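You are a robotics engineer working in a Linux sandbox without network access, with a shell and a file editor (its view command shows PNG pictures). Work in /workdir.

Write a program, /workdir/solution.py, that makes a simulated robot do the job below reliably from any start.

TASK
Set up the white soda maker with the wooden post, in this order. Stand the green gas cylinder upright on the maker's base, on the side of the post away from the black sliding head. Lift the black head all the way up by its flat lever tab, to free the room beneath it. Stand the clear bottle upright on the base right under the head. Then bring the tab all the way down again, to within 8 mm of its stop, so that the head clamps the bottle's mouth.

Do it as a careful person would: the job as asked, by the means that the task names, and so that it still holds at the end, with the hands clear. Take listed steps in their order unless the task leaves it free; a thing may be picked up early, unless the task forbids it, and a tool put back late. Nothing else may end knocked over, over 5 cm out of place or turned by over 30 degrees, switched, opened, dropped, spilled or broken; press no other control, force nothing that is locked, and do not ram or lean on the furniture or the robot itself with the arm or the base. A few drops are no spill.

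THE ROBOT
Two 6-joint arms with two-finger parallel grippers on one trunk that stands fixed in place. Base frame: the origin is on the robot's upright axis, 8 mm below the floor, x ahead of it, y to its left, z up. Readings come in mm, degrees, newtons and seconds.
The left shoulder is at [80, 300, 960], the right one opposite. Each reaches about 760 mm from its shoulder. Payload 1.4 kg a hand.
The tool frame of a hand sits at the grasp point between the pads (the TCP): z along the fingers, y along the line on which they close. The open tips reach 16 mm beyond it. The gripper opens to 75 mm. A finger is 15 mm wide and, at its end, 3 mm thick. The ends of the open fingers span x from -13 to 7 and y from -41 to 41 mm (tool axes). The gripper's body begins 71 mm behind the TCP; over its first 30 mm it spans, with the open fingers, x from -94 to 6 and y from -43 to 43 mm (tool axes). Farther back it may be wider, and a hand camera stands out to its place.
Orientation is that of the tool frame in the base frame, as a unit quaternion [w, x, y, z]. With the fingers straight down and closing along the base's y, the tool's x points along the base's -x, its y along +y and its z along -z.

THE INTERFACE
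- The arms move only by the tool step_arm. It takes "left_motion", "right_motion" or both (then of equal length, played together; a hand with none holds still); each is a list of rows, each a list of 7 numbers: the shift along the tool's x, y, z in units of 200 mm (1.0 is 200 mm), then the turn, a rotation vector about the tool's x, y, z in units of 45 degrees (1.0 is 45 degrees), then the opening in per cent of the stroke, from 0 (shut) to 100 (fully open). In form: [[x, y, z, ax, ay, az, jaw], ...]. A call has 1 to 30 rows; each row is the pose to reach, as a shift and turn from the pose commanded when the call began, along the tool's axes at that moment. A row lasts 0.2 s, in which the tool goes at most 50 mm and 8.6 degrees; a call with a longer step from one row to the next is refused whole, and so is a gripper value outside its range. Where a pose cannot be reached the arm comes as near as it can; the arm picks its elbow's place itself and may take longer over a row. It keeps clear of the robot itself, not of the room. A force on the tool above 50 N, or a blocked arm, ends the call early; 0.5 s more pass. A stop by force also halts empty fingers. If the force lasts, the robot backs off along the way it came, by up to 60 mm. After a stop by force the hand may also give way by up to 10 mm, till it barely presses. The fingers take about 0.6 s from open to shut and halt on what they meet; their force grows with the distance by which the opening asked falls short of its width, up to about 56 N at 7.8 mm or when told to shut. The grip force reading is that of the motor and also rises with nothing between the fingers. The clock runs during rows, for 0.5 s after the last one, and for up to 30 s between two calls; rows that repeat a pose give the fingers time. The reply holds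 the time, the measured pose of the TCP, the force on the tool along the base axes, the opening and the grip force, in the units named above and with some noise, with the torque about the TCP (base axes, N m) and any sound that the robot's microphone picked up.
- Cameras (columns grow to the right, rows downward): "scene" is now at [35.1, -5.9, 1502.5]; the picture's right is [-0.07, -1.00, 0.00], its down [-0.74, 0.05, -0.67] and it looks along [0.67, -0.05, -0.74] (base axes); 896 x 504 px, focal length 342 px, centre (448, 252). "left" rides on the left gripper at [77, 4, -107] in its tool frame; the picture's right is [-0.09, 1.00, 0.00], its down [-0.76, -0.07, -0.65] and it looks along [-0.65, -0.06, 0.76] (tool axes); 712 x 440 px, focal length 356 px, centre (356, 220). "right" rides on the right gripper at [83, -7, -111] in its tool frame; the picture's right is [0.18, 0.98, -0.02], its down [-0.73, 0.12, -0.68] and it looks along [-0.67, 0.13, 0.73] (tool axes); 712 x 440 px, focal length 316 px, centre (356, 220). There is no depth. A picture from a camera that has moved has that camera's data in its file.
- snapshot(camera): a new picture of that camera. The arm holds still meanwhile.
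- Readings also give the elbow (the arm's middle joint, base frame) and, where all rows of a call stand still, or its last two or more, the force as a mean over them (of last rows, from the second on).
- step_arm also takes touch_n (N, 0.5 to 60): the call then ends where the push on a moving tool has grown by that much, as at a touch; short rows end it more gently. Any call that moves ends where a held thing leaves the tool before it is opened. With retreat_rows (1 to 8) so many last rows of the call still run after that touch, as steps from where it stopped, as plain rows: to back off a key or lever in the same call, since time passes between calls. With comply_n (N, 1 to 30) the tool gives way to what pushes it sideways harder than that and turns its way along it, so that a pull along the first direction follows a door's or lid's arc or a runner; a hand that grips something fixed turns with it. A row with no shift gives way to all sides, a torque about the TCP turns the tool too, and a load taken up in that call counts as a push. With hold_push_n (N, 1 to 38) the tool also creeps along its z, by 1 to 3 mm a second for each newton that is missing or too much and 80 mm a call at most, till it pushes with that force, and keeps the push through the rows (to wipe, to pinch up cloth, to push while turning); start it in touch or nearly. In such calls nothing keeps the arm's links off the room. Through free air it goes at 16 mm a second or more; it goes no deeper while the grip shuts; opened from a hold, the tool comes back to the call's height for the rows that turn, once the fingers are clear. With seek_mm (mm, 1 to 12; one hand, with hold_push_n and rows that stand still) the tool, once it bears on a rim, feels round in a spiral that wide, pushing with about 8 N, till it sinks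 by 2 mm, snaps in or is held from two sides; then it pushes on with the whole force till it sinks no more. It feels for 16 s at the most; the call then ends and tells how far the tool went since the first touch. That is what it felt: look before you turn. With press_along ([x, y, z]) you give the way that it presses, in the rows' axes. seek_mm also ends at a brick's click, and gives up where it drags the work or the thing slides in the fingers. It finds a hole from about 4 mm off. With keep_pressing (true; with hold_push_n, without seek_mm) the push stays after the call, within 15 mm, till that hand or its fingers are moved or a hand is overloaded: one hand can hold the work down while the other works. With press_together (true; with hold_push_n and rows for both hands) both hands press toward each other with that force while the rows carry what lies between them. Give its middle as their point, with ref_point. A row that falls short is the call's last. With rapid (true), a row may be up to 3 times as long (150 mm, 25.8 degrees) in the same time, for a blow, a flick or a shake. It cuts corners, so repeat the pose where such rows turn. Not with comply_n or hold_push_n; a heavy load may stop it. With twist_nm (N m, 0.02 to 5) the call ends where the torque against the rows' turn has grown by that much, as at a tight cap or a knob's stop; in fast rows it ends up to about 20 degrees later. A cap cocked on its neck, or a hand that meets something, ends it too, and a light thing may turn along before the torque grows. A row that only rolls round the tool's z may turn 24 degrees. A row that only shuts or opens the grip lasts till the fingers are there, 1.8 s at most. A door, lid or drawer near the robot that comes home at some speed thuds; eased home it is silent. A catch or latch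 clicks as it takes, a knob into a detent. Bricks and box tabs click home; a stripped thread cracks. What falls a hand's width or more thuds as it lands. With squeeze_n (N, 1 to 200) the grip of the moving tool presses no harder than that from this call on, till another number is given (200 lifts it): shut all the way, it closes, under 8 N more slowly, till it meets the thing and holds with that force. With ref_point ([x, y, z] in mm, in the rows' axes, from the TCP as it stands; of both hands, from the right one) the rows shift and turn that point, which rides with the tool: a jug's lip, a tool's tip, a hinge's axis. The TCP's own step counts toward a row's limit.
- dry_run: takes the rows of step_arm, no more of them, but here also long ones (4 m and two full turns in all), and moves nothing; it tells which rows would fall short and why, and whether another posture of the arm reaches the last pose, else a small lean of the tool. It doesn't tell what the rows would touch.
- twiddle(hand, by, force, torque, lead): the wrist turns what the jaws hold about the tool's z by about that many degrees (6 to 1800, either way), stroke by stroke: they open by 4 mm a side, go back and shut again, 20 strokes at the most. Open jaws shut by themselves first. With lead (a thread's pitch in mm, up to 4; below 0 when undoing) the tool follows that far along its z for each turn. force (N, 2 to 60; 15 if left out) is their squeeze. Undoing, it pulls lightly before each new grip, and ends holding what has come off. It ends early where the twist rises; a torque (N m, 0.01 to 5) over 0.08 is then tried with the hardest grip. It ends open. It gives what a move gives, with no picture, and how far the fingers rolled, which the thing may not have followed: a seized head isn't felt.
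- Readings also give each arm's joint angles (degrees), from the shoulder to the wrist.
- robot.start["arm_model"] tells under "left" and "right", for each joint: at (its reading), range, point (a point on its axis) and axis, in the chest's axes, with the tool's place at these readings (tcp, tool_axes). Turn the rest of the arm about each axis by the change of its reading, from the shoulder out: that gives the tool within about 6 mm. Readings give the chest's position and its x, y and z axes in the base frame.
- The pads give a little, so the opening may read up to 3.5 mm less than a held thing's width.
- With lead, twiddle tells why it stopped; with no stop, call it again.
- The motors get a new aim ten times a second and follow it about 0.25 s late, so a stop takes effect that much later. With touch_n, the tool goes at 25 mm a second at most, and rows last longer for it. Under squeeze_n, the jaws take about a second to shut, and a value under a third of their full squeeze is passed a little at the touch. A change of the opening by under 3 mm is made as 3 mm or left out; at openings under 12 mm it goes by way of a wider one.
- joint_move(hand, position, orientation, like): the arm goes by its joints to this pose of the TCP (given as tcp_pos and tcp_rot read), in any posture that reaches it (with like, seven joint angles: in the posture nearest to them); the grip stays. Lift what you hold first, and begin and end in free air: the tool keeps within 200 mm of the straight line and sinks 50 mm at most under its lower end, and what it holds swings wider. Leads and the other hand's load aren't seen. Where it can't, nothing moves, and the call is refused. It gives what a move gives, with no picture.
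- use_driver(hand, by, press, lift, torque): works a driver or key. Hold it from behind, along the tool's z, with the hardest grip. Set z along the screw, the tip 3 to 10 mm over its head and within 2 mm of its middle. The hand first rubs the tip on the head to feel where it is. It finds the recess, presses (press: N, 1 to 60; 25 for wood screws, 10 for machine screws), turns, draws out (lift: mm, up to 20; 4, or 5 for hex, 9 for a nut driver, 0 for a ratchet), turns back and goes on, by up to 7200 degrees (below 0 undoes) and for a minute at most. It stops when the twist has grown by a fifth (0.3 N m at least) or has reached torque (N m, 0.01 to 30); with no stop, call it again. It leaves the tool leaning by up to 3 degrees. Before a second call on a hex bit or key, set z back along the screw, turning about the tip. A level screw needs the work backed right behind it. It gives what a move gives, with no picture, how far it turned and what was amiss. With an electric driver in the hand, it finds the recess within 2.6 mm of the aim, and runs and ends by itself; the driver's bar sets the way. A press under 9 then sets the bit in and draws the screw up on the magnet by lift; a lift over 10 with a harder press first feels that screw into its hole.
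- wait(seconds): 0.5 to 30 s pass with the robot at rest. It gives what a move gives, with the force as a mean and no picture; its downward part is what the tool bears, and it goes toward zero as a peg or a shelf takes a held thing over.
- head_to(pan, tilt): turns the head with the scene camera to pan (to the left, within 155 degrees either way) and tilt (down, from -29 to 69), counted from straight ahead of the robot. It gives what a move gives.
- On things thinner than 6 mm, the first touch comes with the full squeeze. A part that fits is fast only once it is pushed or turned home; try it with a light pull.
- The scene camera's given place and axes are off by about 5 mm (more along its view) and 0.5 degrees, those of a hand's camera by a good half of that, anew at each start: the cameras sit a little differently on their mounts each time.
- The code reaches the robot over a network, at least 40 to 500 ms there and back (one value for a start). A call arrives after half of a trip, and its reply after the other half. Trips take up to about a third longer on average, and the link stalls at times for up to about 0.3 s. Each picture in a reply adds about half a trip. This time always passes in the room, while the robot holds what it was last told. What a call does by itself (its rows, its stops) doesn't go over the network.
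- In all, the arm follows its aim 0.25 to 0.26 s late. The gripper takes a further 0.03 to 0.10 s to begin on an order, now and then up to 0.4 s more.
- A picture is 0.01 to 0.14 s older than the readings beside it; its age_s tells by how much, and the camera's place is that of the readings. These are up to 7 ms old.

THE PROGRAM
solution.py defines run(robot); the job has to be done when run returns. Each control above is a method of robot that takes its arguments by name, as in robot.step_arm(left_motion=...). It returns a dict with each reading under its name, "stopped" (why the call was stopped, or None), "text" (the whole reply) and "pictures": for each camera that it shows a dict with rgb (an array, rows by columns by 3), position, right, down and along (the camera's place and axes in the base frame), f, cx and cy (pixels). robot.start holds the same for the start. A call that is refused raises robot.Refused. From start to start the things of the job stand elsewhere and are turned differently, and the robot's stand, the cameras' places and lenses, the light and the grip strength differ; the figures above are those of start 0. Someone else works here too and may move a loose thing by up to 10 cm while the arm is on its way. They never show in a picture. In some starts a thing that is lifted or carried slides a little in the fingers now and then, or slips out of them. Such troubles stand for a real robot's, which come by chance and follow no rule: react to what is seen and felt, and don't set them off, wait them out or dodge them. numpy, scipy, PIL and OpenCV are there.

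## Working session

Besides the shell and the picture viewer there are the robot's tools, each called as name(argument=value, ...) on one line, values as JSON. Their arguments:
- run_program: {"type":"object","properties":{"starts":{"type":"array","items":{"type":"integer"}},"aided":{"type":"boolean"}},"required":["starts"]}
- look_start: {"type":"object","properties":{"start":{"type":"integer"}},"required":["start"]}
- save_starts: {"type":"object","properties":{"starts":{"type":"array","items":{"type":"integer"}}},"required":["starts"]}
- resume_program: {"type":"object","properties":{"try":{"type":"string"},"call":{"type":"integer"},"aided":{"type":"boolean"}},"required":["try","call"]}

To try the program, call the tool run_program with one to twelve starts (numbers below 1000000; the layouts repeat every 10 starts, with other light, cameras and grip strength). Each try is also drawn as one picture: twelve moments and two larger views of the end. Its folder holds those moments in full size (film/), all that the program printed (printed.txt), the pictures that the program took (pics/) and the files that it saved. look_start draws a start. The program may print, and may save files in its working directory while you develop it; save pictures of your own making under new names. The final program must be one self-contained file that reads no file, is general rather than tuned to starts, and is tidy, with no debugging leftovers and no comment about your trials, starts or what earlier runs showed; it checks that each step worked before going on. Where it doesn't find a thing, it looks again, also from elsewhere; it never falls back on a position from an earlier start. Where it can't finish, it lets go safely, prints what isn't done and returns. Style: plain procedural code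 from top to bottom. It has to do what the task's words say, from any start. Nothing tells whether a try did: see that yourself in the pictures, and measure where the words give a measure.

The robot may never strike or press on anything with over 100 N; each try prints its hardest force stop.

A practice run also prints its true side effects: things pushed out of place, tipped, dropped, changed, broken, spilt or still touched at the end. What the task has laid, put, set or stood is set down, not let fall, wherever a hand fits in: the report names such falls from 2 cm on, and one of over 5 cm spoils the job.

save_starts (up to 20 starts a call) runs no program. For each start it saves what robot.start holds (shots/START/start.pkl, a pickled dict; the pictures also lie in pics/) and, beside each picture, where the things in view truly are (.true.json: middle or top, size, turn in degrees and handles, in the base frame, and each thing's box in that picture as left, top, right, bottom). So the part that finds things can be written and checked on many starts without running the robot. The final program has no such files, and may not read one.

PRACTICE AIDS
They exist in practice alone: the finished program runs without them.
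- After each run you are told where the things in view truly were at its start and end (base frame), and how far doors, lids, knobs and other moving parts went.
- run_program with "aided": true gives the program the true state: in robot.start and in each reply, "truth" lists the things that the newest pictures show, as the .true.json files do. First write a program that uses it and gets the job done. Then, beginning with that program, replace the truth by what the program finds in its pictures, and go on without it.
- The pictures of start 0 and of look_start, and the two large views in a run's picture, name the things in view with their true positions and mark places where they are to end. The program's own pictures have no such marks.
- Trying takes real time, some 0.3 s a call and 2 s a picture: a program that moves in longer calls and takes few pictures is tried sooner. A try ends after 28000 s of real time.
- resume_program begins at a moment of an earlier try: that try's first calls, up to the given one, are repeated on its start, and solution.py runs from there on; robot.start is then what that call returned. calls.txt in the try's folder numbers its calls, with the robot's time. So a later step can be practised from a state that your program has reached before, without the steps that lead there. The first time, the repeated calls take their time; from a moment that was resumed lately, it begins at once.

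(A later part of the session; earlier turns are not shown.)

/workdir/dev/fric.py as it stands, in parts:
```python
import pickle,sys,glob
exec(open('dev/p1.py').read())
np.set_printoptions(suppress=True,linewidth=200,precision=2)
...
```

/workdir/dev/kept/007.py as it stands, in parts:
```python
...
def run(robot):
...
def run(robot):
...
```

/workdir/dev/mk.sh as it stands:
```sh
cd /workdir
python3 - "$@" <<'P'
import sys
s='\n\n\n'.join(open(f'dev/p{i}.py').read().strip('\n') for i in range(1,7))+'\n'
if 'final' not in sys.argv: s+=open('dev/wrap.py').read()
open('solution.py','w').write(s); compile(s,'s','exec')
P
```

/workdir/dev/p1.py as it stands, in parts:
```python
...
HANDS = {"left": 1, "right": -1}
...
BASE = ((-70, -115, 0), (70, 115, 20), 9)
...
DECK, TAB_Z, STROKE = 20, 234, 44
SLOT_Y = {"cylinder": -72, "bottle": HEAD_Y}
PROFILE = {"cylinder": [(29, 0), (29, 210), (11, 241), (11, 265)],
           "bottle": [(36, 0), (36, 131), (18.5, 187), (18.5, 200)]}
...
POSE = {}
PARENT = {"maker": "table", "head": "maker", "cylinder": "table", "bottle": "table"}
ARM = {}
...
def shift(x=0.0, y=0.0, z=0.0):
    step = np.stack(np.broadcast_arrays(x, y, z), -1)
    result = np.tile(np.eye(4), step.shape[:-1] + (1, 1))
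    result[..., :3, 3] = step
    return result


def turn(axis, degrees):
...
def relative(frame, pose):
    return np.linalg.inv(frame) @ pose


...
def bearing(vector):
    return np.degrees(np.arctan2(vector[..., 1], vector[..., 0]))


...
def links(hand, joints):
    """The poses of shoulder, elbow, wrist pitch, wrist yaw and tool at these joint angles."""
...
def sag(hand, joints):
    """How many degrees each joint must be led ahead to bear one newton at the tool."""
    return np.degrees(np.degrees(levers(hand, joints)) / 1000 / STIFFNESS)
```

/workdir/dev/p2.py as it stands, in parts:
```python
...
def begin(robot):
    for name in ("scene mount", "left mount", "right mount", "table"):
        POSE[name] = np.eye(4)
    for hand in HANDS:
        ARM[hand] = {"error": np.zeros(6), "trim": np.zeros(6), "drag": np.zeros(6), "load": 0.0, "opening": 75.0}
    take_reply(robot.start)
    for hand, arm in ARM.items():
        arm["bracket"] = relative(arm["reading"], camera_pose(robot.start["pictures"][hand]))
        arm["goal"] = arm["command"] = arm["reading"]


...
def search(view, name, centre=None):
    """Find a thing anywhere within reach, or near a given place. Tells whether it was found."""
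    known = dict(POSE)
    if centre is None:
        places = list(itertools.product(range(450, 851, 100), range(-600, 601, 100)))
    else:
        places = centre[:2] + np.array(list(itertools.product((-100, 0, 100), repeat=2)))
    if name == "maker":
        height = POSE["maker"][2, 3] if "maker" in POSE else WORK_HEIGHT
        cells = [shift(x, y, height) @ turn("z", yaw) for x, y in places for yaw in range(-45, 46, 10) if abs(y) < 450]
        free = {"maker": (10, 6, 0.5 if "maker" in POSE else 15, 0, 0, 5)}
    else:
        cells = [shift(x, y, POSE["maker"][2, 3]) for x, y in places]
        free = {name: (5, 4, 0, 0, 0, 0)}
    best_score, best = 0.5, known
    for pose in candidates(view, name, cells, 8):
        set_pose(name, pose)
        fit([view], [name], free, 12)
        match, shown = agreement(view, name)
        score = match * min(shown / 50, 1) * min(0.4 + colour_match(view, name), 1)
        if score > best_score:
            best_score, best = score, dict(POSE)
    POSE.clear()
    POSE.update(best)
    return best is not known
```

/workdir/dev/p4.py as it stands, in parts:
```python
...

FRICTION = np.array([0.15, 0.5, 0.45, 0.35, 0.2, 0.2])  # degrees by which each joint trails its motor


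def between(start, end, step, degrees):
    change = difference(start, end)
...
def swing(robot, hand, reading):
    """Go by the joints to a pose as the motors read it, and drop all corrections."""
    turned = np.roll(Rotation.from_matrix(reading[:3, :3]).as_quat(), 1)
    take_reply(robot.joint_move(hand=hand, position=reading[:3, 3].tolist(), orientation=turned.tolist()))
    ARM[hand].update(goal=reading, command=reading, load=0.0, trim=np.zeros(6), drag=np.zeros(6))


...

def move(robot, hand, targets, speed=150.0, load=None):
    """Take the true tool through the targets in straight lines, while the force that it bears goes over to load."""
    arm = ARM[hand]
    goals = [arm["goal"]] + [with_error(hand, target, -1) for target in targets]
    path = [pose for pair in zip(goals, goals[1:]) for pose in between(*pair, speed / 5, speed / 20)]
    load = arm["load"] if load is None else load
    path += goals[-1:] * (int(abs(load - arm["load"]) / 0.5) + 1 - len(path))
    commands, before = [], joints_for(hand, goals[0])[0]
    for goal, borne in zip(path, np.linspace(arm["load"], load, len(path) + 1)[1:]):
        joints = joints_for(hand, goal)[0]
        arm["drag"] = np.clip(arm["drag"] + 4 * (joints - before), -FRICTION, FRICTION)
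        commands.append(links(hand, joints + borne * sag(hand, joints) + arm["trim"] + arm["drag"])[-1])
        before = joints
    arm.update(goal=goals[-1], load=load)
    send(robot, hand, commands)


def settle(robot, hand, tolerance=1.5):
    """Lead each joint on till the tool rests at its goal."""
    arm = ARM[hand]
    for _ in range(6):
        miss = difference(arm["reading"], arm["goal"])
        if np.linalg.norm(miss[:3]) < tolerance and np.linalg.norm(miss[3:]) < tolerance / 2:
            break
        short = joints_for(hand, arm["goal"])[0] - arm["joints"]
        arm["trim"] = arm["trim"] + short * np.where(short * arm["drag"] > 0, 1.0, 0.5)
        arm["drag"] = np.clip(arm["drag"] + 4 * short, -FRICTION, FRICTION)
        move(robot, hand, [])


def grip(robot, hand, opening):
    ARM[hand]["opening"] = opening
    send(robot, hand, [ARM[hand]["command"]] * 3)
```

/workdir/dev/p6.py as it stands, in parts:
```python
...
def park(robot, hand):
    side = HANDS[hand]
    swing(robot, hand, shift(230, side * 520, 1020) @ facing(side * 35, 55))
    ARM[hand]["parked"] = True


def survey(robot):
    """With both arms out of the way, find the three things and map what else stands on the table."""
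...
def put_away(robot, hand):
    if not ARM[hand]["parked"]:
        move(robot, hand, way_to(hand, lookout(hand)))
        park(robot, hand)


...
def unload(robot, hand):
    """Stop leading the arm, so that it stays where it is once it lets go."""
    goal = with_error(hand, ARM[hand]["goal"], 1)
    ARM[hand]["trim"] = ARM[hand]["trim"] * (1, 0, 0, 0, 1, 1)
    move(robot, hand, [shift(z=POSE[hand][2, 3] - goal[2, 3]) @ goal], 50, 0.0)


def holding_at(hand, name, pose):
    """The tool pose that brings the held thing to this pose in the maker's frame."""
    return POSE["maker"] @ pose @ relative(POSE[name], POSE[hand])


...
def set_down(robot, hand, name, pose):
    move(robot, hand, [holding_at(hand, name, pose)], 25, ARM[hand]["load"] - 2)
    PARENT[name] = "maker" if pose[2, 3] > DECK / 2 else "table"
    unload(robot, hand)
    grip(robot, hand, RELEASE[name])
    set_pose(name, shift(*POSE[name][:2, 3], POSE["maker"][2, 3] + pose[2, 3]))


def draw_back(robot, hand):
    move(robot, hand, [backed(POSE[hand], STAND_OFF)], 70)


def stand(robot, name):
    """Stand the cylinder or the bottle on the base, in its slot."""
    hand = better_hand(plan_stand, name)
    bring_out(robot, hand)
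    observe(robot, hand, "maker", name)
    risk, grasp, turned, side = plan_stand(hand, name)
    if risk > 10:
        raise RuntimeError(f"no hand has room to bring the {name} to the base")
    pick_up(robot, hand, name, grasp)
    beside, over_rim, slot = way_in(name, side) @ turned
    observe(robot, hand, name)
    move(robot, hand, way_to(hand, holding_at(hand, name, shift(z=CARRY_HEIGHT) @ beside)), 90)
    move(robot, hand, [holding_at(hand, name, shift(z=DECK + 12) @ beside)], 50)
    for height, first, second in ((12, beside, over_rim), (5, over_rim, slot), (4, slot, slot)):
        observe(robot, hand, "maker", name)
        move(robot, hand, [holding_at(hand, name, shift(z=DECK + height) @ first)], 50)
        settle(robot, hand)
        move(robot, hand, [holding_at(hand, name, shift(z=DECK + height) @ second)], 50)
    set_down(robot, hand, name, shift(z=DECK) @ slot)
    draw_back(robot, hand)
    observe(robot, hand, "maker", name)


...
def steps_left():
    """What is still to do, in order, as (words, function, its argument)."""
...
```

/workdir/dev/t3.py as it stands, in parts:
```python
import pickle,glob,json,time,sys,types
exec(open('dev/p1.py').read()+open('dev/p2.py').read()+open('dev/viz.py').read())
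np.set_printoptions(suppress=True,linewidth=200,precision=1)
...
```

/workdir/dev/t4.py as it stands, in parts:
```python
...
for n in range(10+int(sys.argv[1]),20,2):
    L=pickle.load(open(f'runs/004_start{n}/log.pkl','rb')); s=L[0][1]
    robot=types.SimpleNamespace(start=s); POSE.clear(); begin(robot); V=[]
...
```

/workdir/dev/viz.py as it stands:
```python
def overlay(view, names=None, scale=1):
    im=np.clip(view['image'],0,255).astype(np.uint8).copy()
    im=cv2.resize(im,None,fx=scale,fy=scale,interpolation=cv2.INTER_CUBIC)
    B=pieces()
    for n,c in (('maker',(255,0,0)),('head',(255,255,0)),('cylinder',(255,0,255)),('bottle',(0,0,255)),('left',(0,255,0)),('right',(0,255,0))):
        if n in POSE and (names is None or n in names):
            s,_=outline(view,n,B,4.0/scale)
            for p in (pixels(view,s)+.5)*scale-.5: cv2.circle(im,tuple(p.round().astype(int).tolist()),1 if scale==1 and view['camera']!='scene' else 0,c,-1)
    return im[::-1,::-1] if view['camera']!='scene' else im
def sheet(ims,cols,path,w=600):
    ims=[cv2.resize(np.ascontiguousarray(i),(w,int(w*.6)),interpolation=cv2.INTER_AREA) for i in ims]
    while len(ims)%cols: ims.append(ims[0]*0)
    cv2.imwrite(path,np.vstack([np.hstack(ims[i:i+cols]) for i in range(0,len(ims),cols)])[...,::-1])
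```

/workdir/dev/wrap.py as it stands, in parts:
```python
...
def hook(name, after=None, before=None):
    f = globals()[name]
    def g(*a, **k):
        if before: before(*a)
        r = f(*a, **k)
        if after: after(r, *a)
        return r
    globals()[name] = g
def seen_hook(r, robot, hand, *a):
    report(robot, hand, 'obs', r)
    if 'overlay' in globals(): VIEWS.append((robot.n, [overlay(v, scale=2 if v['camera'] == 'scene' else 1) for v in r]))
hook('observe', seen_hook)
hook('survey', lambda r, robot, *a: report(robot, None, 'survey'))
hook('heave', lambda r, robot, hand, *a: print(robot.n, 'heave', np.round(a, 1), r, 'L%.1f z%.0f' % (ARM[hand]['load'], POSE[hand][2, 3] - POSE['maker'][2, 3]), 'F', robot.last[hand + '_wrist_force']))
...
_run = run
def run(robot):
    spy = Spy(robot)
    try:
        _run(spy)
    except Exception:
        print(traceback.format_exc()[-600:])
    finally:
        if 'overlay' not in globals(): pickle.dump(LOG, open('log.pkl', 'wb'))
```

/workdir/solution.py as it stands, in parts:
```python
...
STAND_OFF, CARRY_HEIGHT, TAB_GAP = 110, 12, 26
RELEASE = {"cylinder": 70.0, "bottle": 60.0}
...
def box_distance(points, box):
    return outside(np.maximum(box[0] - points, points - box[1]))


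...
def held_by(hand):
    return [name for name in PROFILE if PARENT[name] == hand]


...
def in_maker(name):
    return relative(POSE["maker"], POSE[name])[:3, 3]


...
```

```bash
cd /workdir && cat > dev/replay.py <<'E'
# usage: replay.py rundir [call numbers to draw]; feeds the logged replies to the present solution.py
import pickle,sys,os,io,contextlib
run_dir=sys.argv[1]; want=[int(a) for a in sys.argv[2:] if a.isdigit()]
src=run_dir+'/solution.py' if os.path.exists(run_dir+'/solution.py') and 'new' not in sys.argv else 'solution.py'
keep='dev/kept/'+run_dir.split('/')[1][:3]+'.py'
if os.path.exists(keep) and 'new' not in sys.argv: src=keep
exec(open(src).read()+open('dev/viz.py').read())
class Fake:
    class Refused(Exception): pass
    def __init__(s): s.L=pickle.load(open(run_dir+'/log.pkl','rb')); s.start=s.L[0][2]; s.i=0
    def __getattr__(s,name):
        def call(**kw):
            s.i+=1
            if s.i>=len(s.L) or (want and s.i>max(want)+3): raise KeyboardInterrupt
            n,k,r=s.L[s.i]
            if n!=name: print('DIVERGED at',s.i,n,name,file=sys.stderr); raise KeyboardInterrupt
            if isinstance(r,str): raise s.Refused(r)
            return r
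        return call
try:
    with contextlib.redirect_stdout(sys.stdout if 'v' in sys.argv else io.StringIO()): run(Fake())
except KeyboardInterrupt: pass
ims=[]
for n,v in VIEWS:
    if n in want:
        for im in v:
            if im.shape[1]>1000: im=im[150:750,400:1400]
            im=np.ascontiguousarray(im); cv2.putText(im,str(n),(5,30),0,1,(255,255,0),2); ims.append(im)
if ims: sheet(ims,2,'/tmp/r.png',700)
E
mkdir -p dev/kept; cp solution.py dev/kept/007.py; export OMP_NUM_THREADS=1 OPENBLAS_NUM_THREADS=1; time python3 dev/replay.py runs/007_start0 140 167 193
```

```text
real	0m34.581s
user	0m34.469s
sys	0m1.479s
```

View /tmp/r.png

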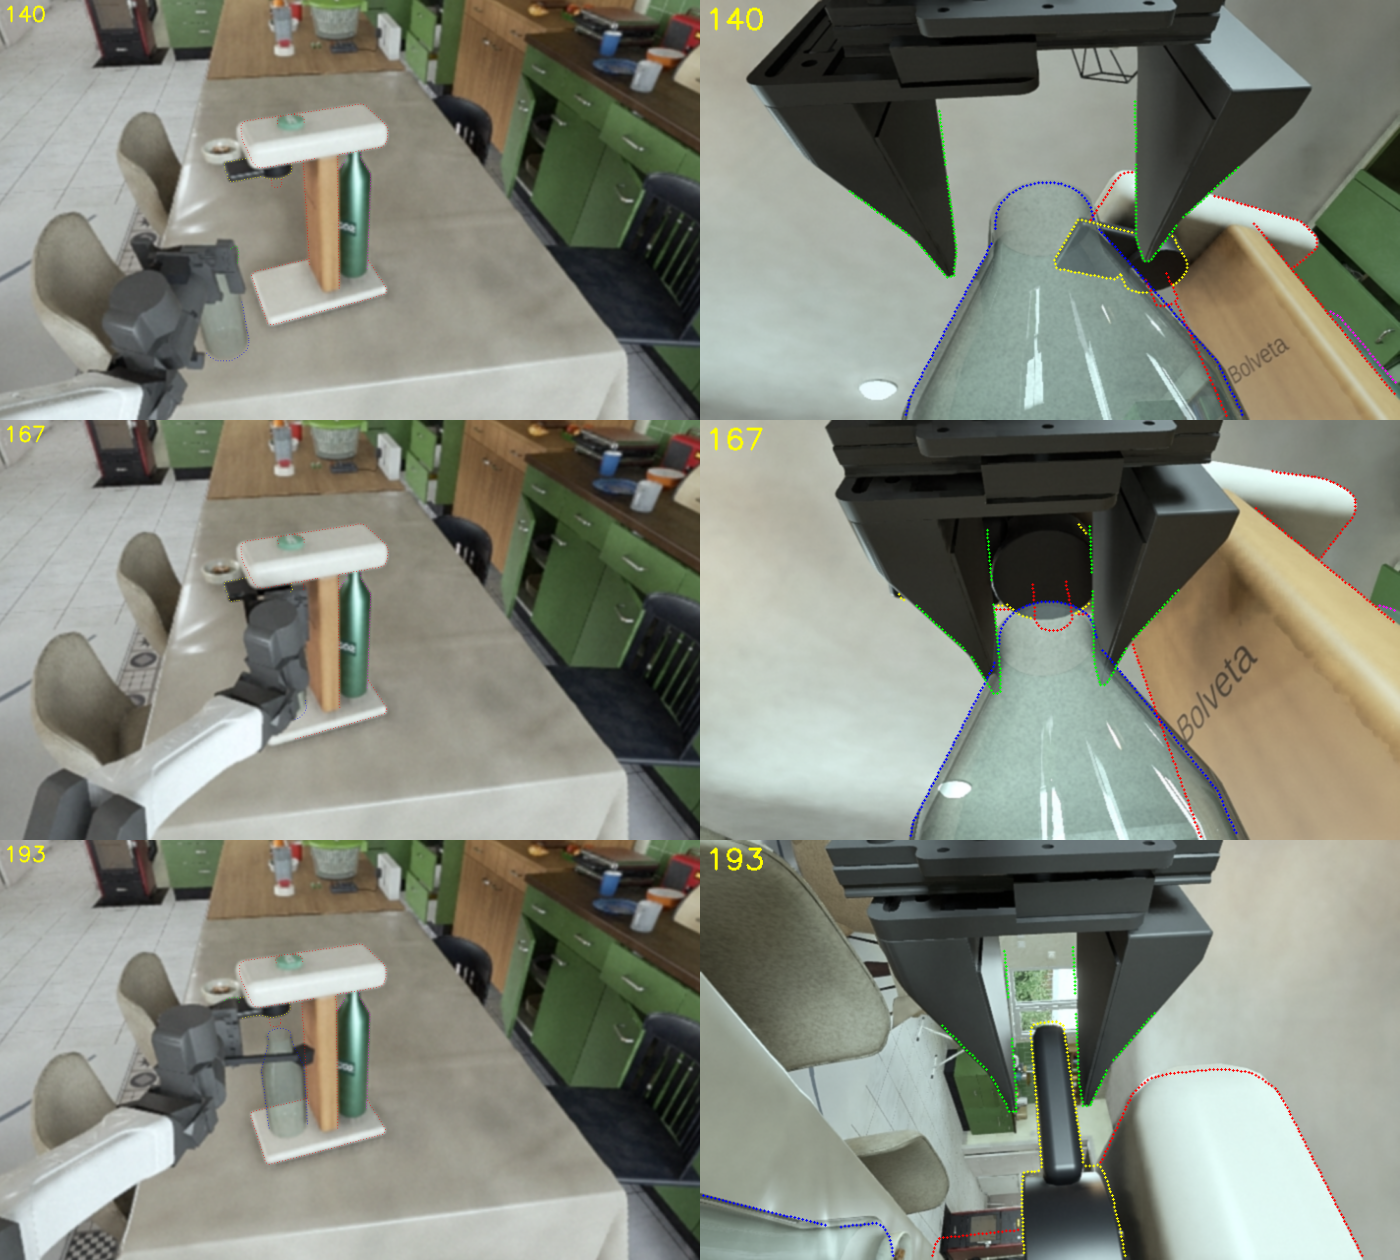

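```bash
cd /workdir && python3 - <<'E'
s=open('dev/p4.py').read()
s=s.replace('''FRICTION = np.array([0.15, 0.5, 0.45, 0.35, 0.2, 0.2])  # degrees by which each joint trails its motor


''','')
s=s.replace("load=0.0, trim=np.zeros(6), drag=np.zeros(6))","load=0.0, lag=FRICTION, sense=np.zeros(6))")
s=s.replace('''def move(robot''','''def shares(sense):
    return np.array([1 - sense, 1 + sense]) / 2


def move(robot''')
s=s.replace('''        arm["drag"] = np.clip(arm["drag"] + 4 * (joints - before), -FRICTION, FRICTION)
        commands.append(links(hand, joints + borne * sag(hand, joints) + arm["trim"] + arm["drag"])[-1])
''','''        arm["sense"] = np.clip(arm["sense"] + 8 * (joints - before), -1, 1)
        lag = (shares(arm["sense"]) * (arm["lag"] + 0.05 * abs(borne) * FRICTION)).sum(0)
        commands.append(links(hand, joints + lag + borne * sag(hand, joints))[-1])
''')
s=s.replace('''        arm["trim"] = arm["trim"] + short * np.where(short * arm["drag"] > 0, 1.0, 0.5)
        arm["drag"] = np.clip(arm["drag"] + 4 * short, -FRICTION, FRICTION)
''','''        arm["lag"] = arm["lag"] + short * (0.2 + 0.6 * shares(arm["sense"]))
        arm["sense"] = np.clip(arm["sense"] + 8 * short, -1, 1)
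''')
s=s.replace("tolerance=1.5","tolerance=2.0")
open('dev/p4.py','w').write(s)
s=open('dev/p1.py').read()
s=s.replace("GIVE = ","FRICTION = np.outer((-1, 1), (0.2, 0.6, 0.55, 0.4, 0.3, 0.25))  # degrees by which a joint trails, each way\nGIVE = ")
open('dev/p1.py','w').write(s)
s=open('dev/p2.py').read()
s=s.replace('''"trim": np.zeros(6), "drag": np.zeros(6)''','''"lag": FRICTION, "sense": np.zeros(6)''')
s=s.replace('''        cells = [shift(x, y, POSE["maker"][2, 3]) for x, y in places]
''','''        cells = [shift(x, y, POSE["maker"][2, 3]) for x, y in places] + [POSE["maker"] @ shift(-20, SLOT_Y[name], DECK)]
''')
open('dev/p2.py','w').write(s)
s=open('dev/p6.py').read()
s=s.replace('''    ARM[hand]["trim"] = ARM[hand]["trim"] * (1, 0, 0, 0, 1, 1)
''','''    ARM[hand]["lag"] = FRICTION
''')
s=s.replace("(5, over_rim, slot), (4, slot, slot)","(3, over_rim, slot), (4, slot, slot)")
s=s[:s.index('def run(robot):')]+'''def let_go(robot, hand):
    """Put down what the hand holds, where it stands firmly, and take the hand out of the way."""
    for name in held_by(hand):
        if ARM[hand]["width"] > 15:
            x, y, _ = in_maker(name)
            on_base = box_distance(np.array([x, y, DECK / 2]), BASE) < -9
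            while not on_base and box_distance(np.array([x, y, 0]), BASE) < PROFILE[name][0][0] + 8:
                x -= 5
            turned = turn("z", bearing(relative(POSE["maker"], POSE[name])[:3, 0]))
            move(robot, hand, [holding_at(hand, name, shift(x, y, in_maker(name)[2]) @ turned)], 50)
            set_down(robot, hand, name, shift(x, y, DECK * on_base) @ turned)
        else:
            PARENT[name] = "table"
            grip(robot, hand, RELEASE[name])
    unload(robot, hand)
    if ARM[hand]["opening"] < TAB_GAP:
        grip(robot, hand, 70.0)
    if POSE[hand][0, 3] > 450:
        draw_back(robot, hand)
    put_away(robot, hand)


def run(robot):
    begin(robot)
    for hand in HANDS:
        move(robot, hand, [shift(-127, 0, 35) @ POSE[hand]])
        park(robot, hand)
    survey(robot)
    for _ in range(8):
        steps = steps_left()
        if not steps:
            break
        words, action, argument = steps[0]
        try:
            action(robot, argument)
        except (RuntimeError, robot.Refused) as trouble:
            print(f"Could not {words}: {trouble}.")
            for hand in HANDS:
                if not ARM[hand]["parked"]:
                    let_go(robot, hand)
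            survey(robot)
'''
open('dev/p6.py','w').write(s)
s=open('dev/wrap.py').read()
s=s.replace("hook('observe', seen_hook)\n",'''_observe = observe
def observe(robot, hand, *needed):
    LOOKS.clear()
    try: return _observe(robot, hand, *needed)
    finally: seen_hook(LOOKS[-2:], robot, hand)
LOOKS = []
hook('look', lambda r, *a: LOOKS.append(r))
''')
open('dev/wrap.py','w').write(s)
E
bash dev/mk.sh; cp solution.py dev/kept/008.py
```

```text
(no output)
```

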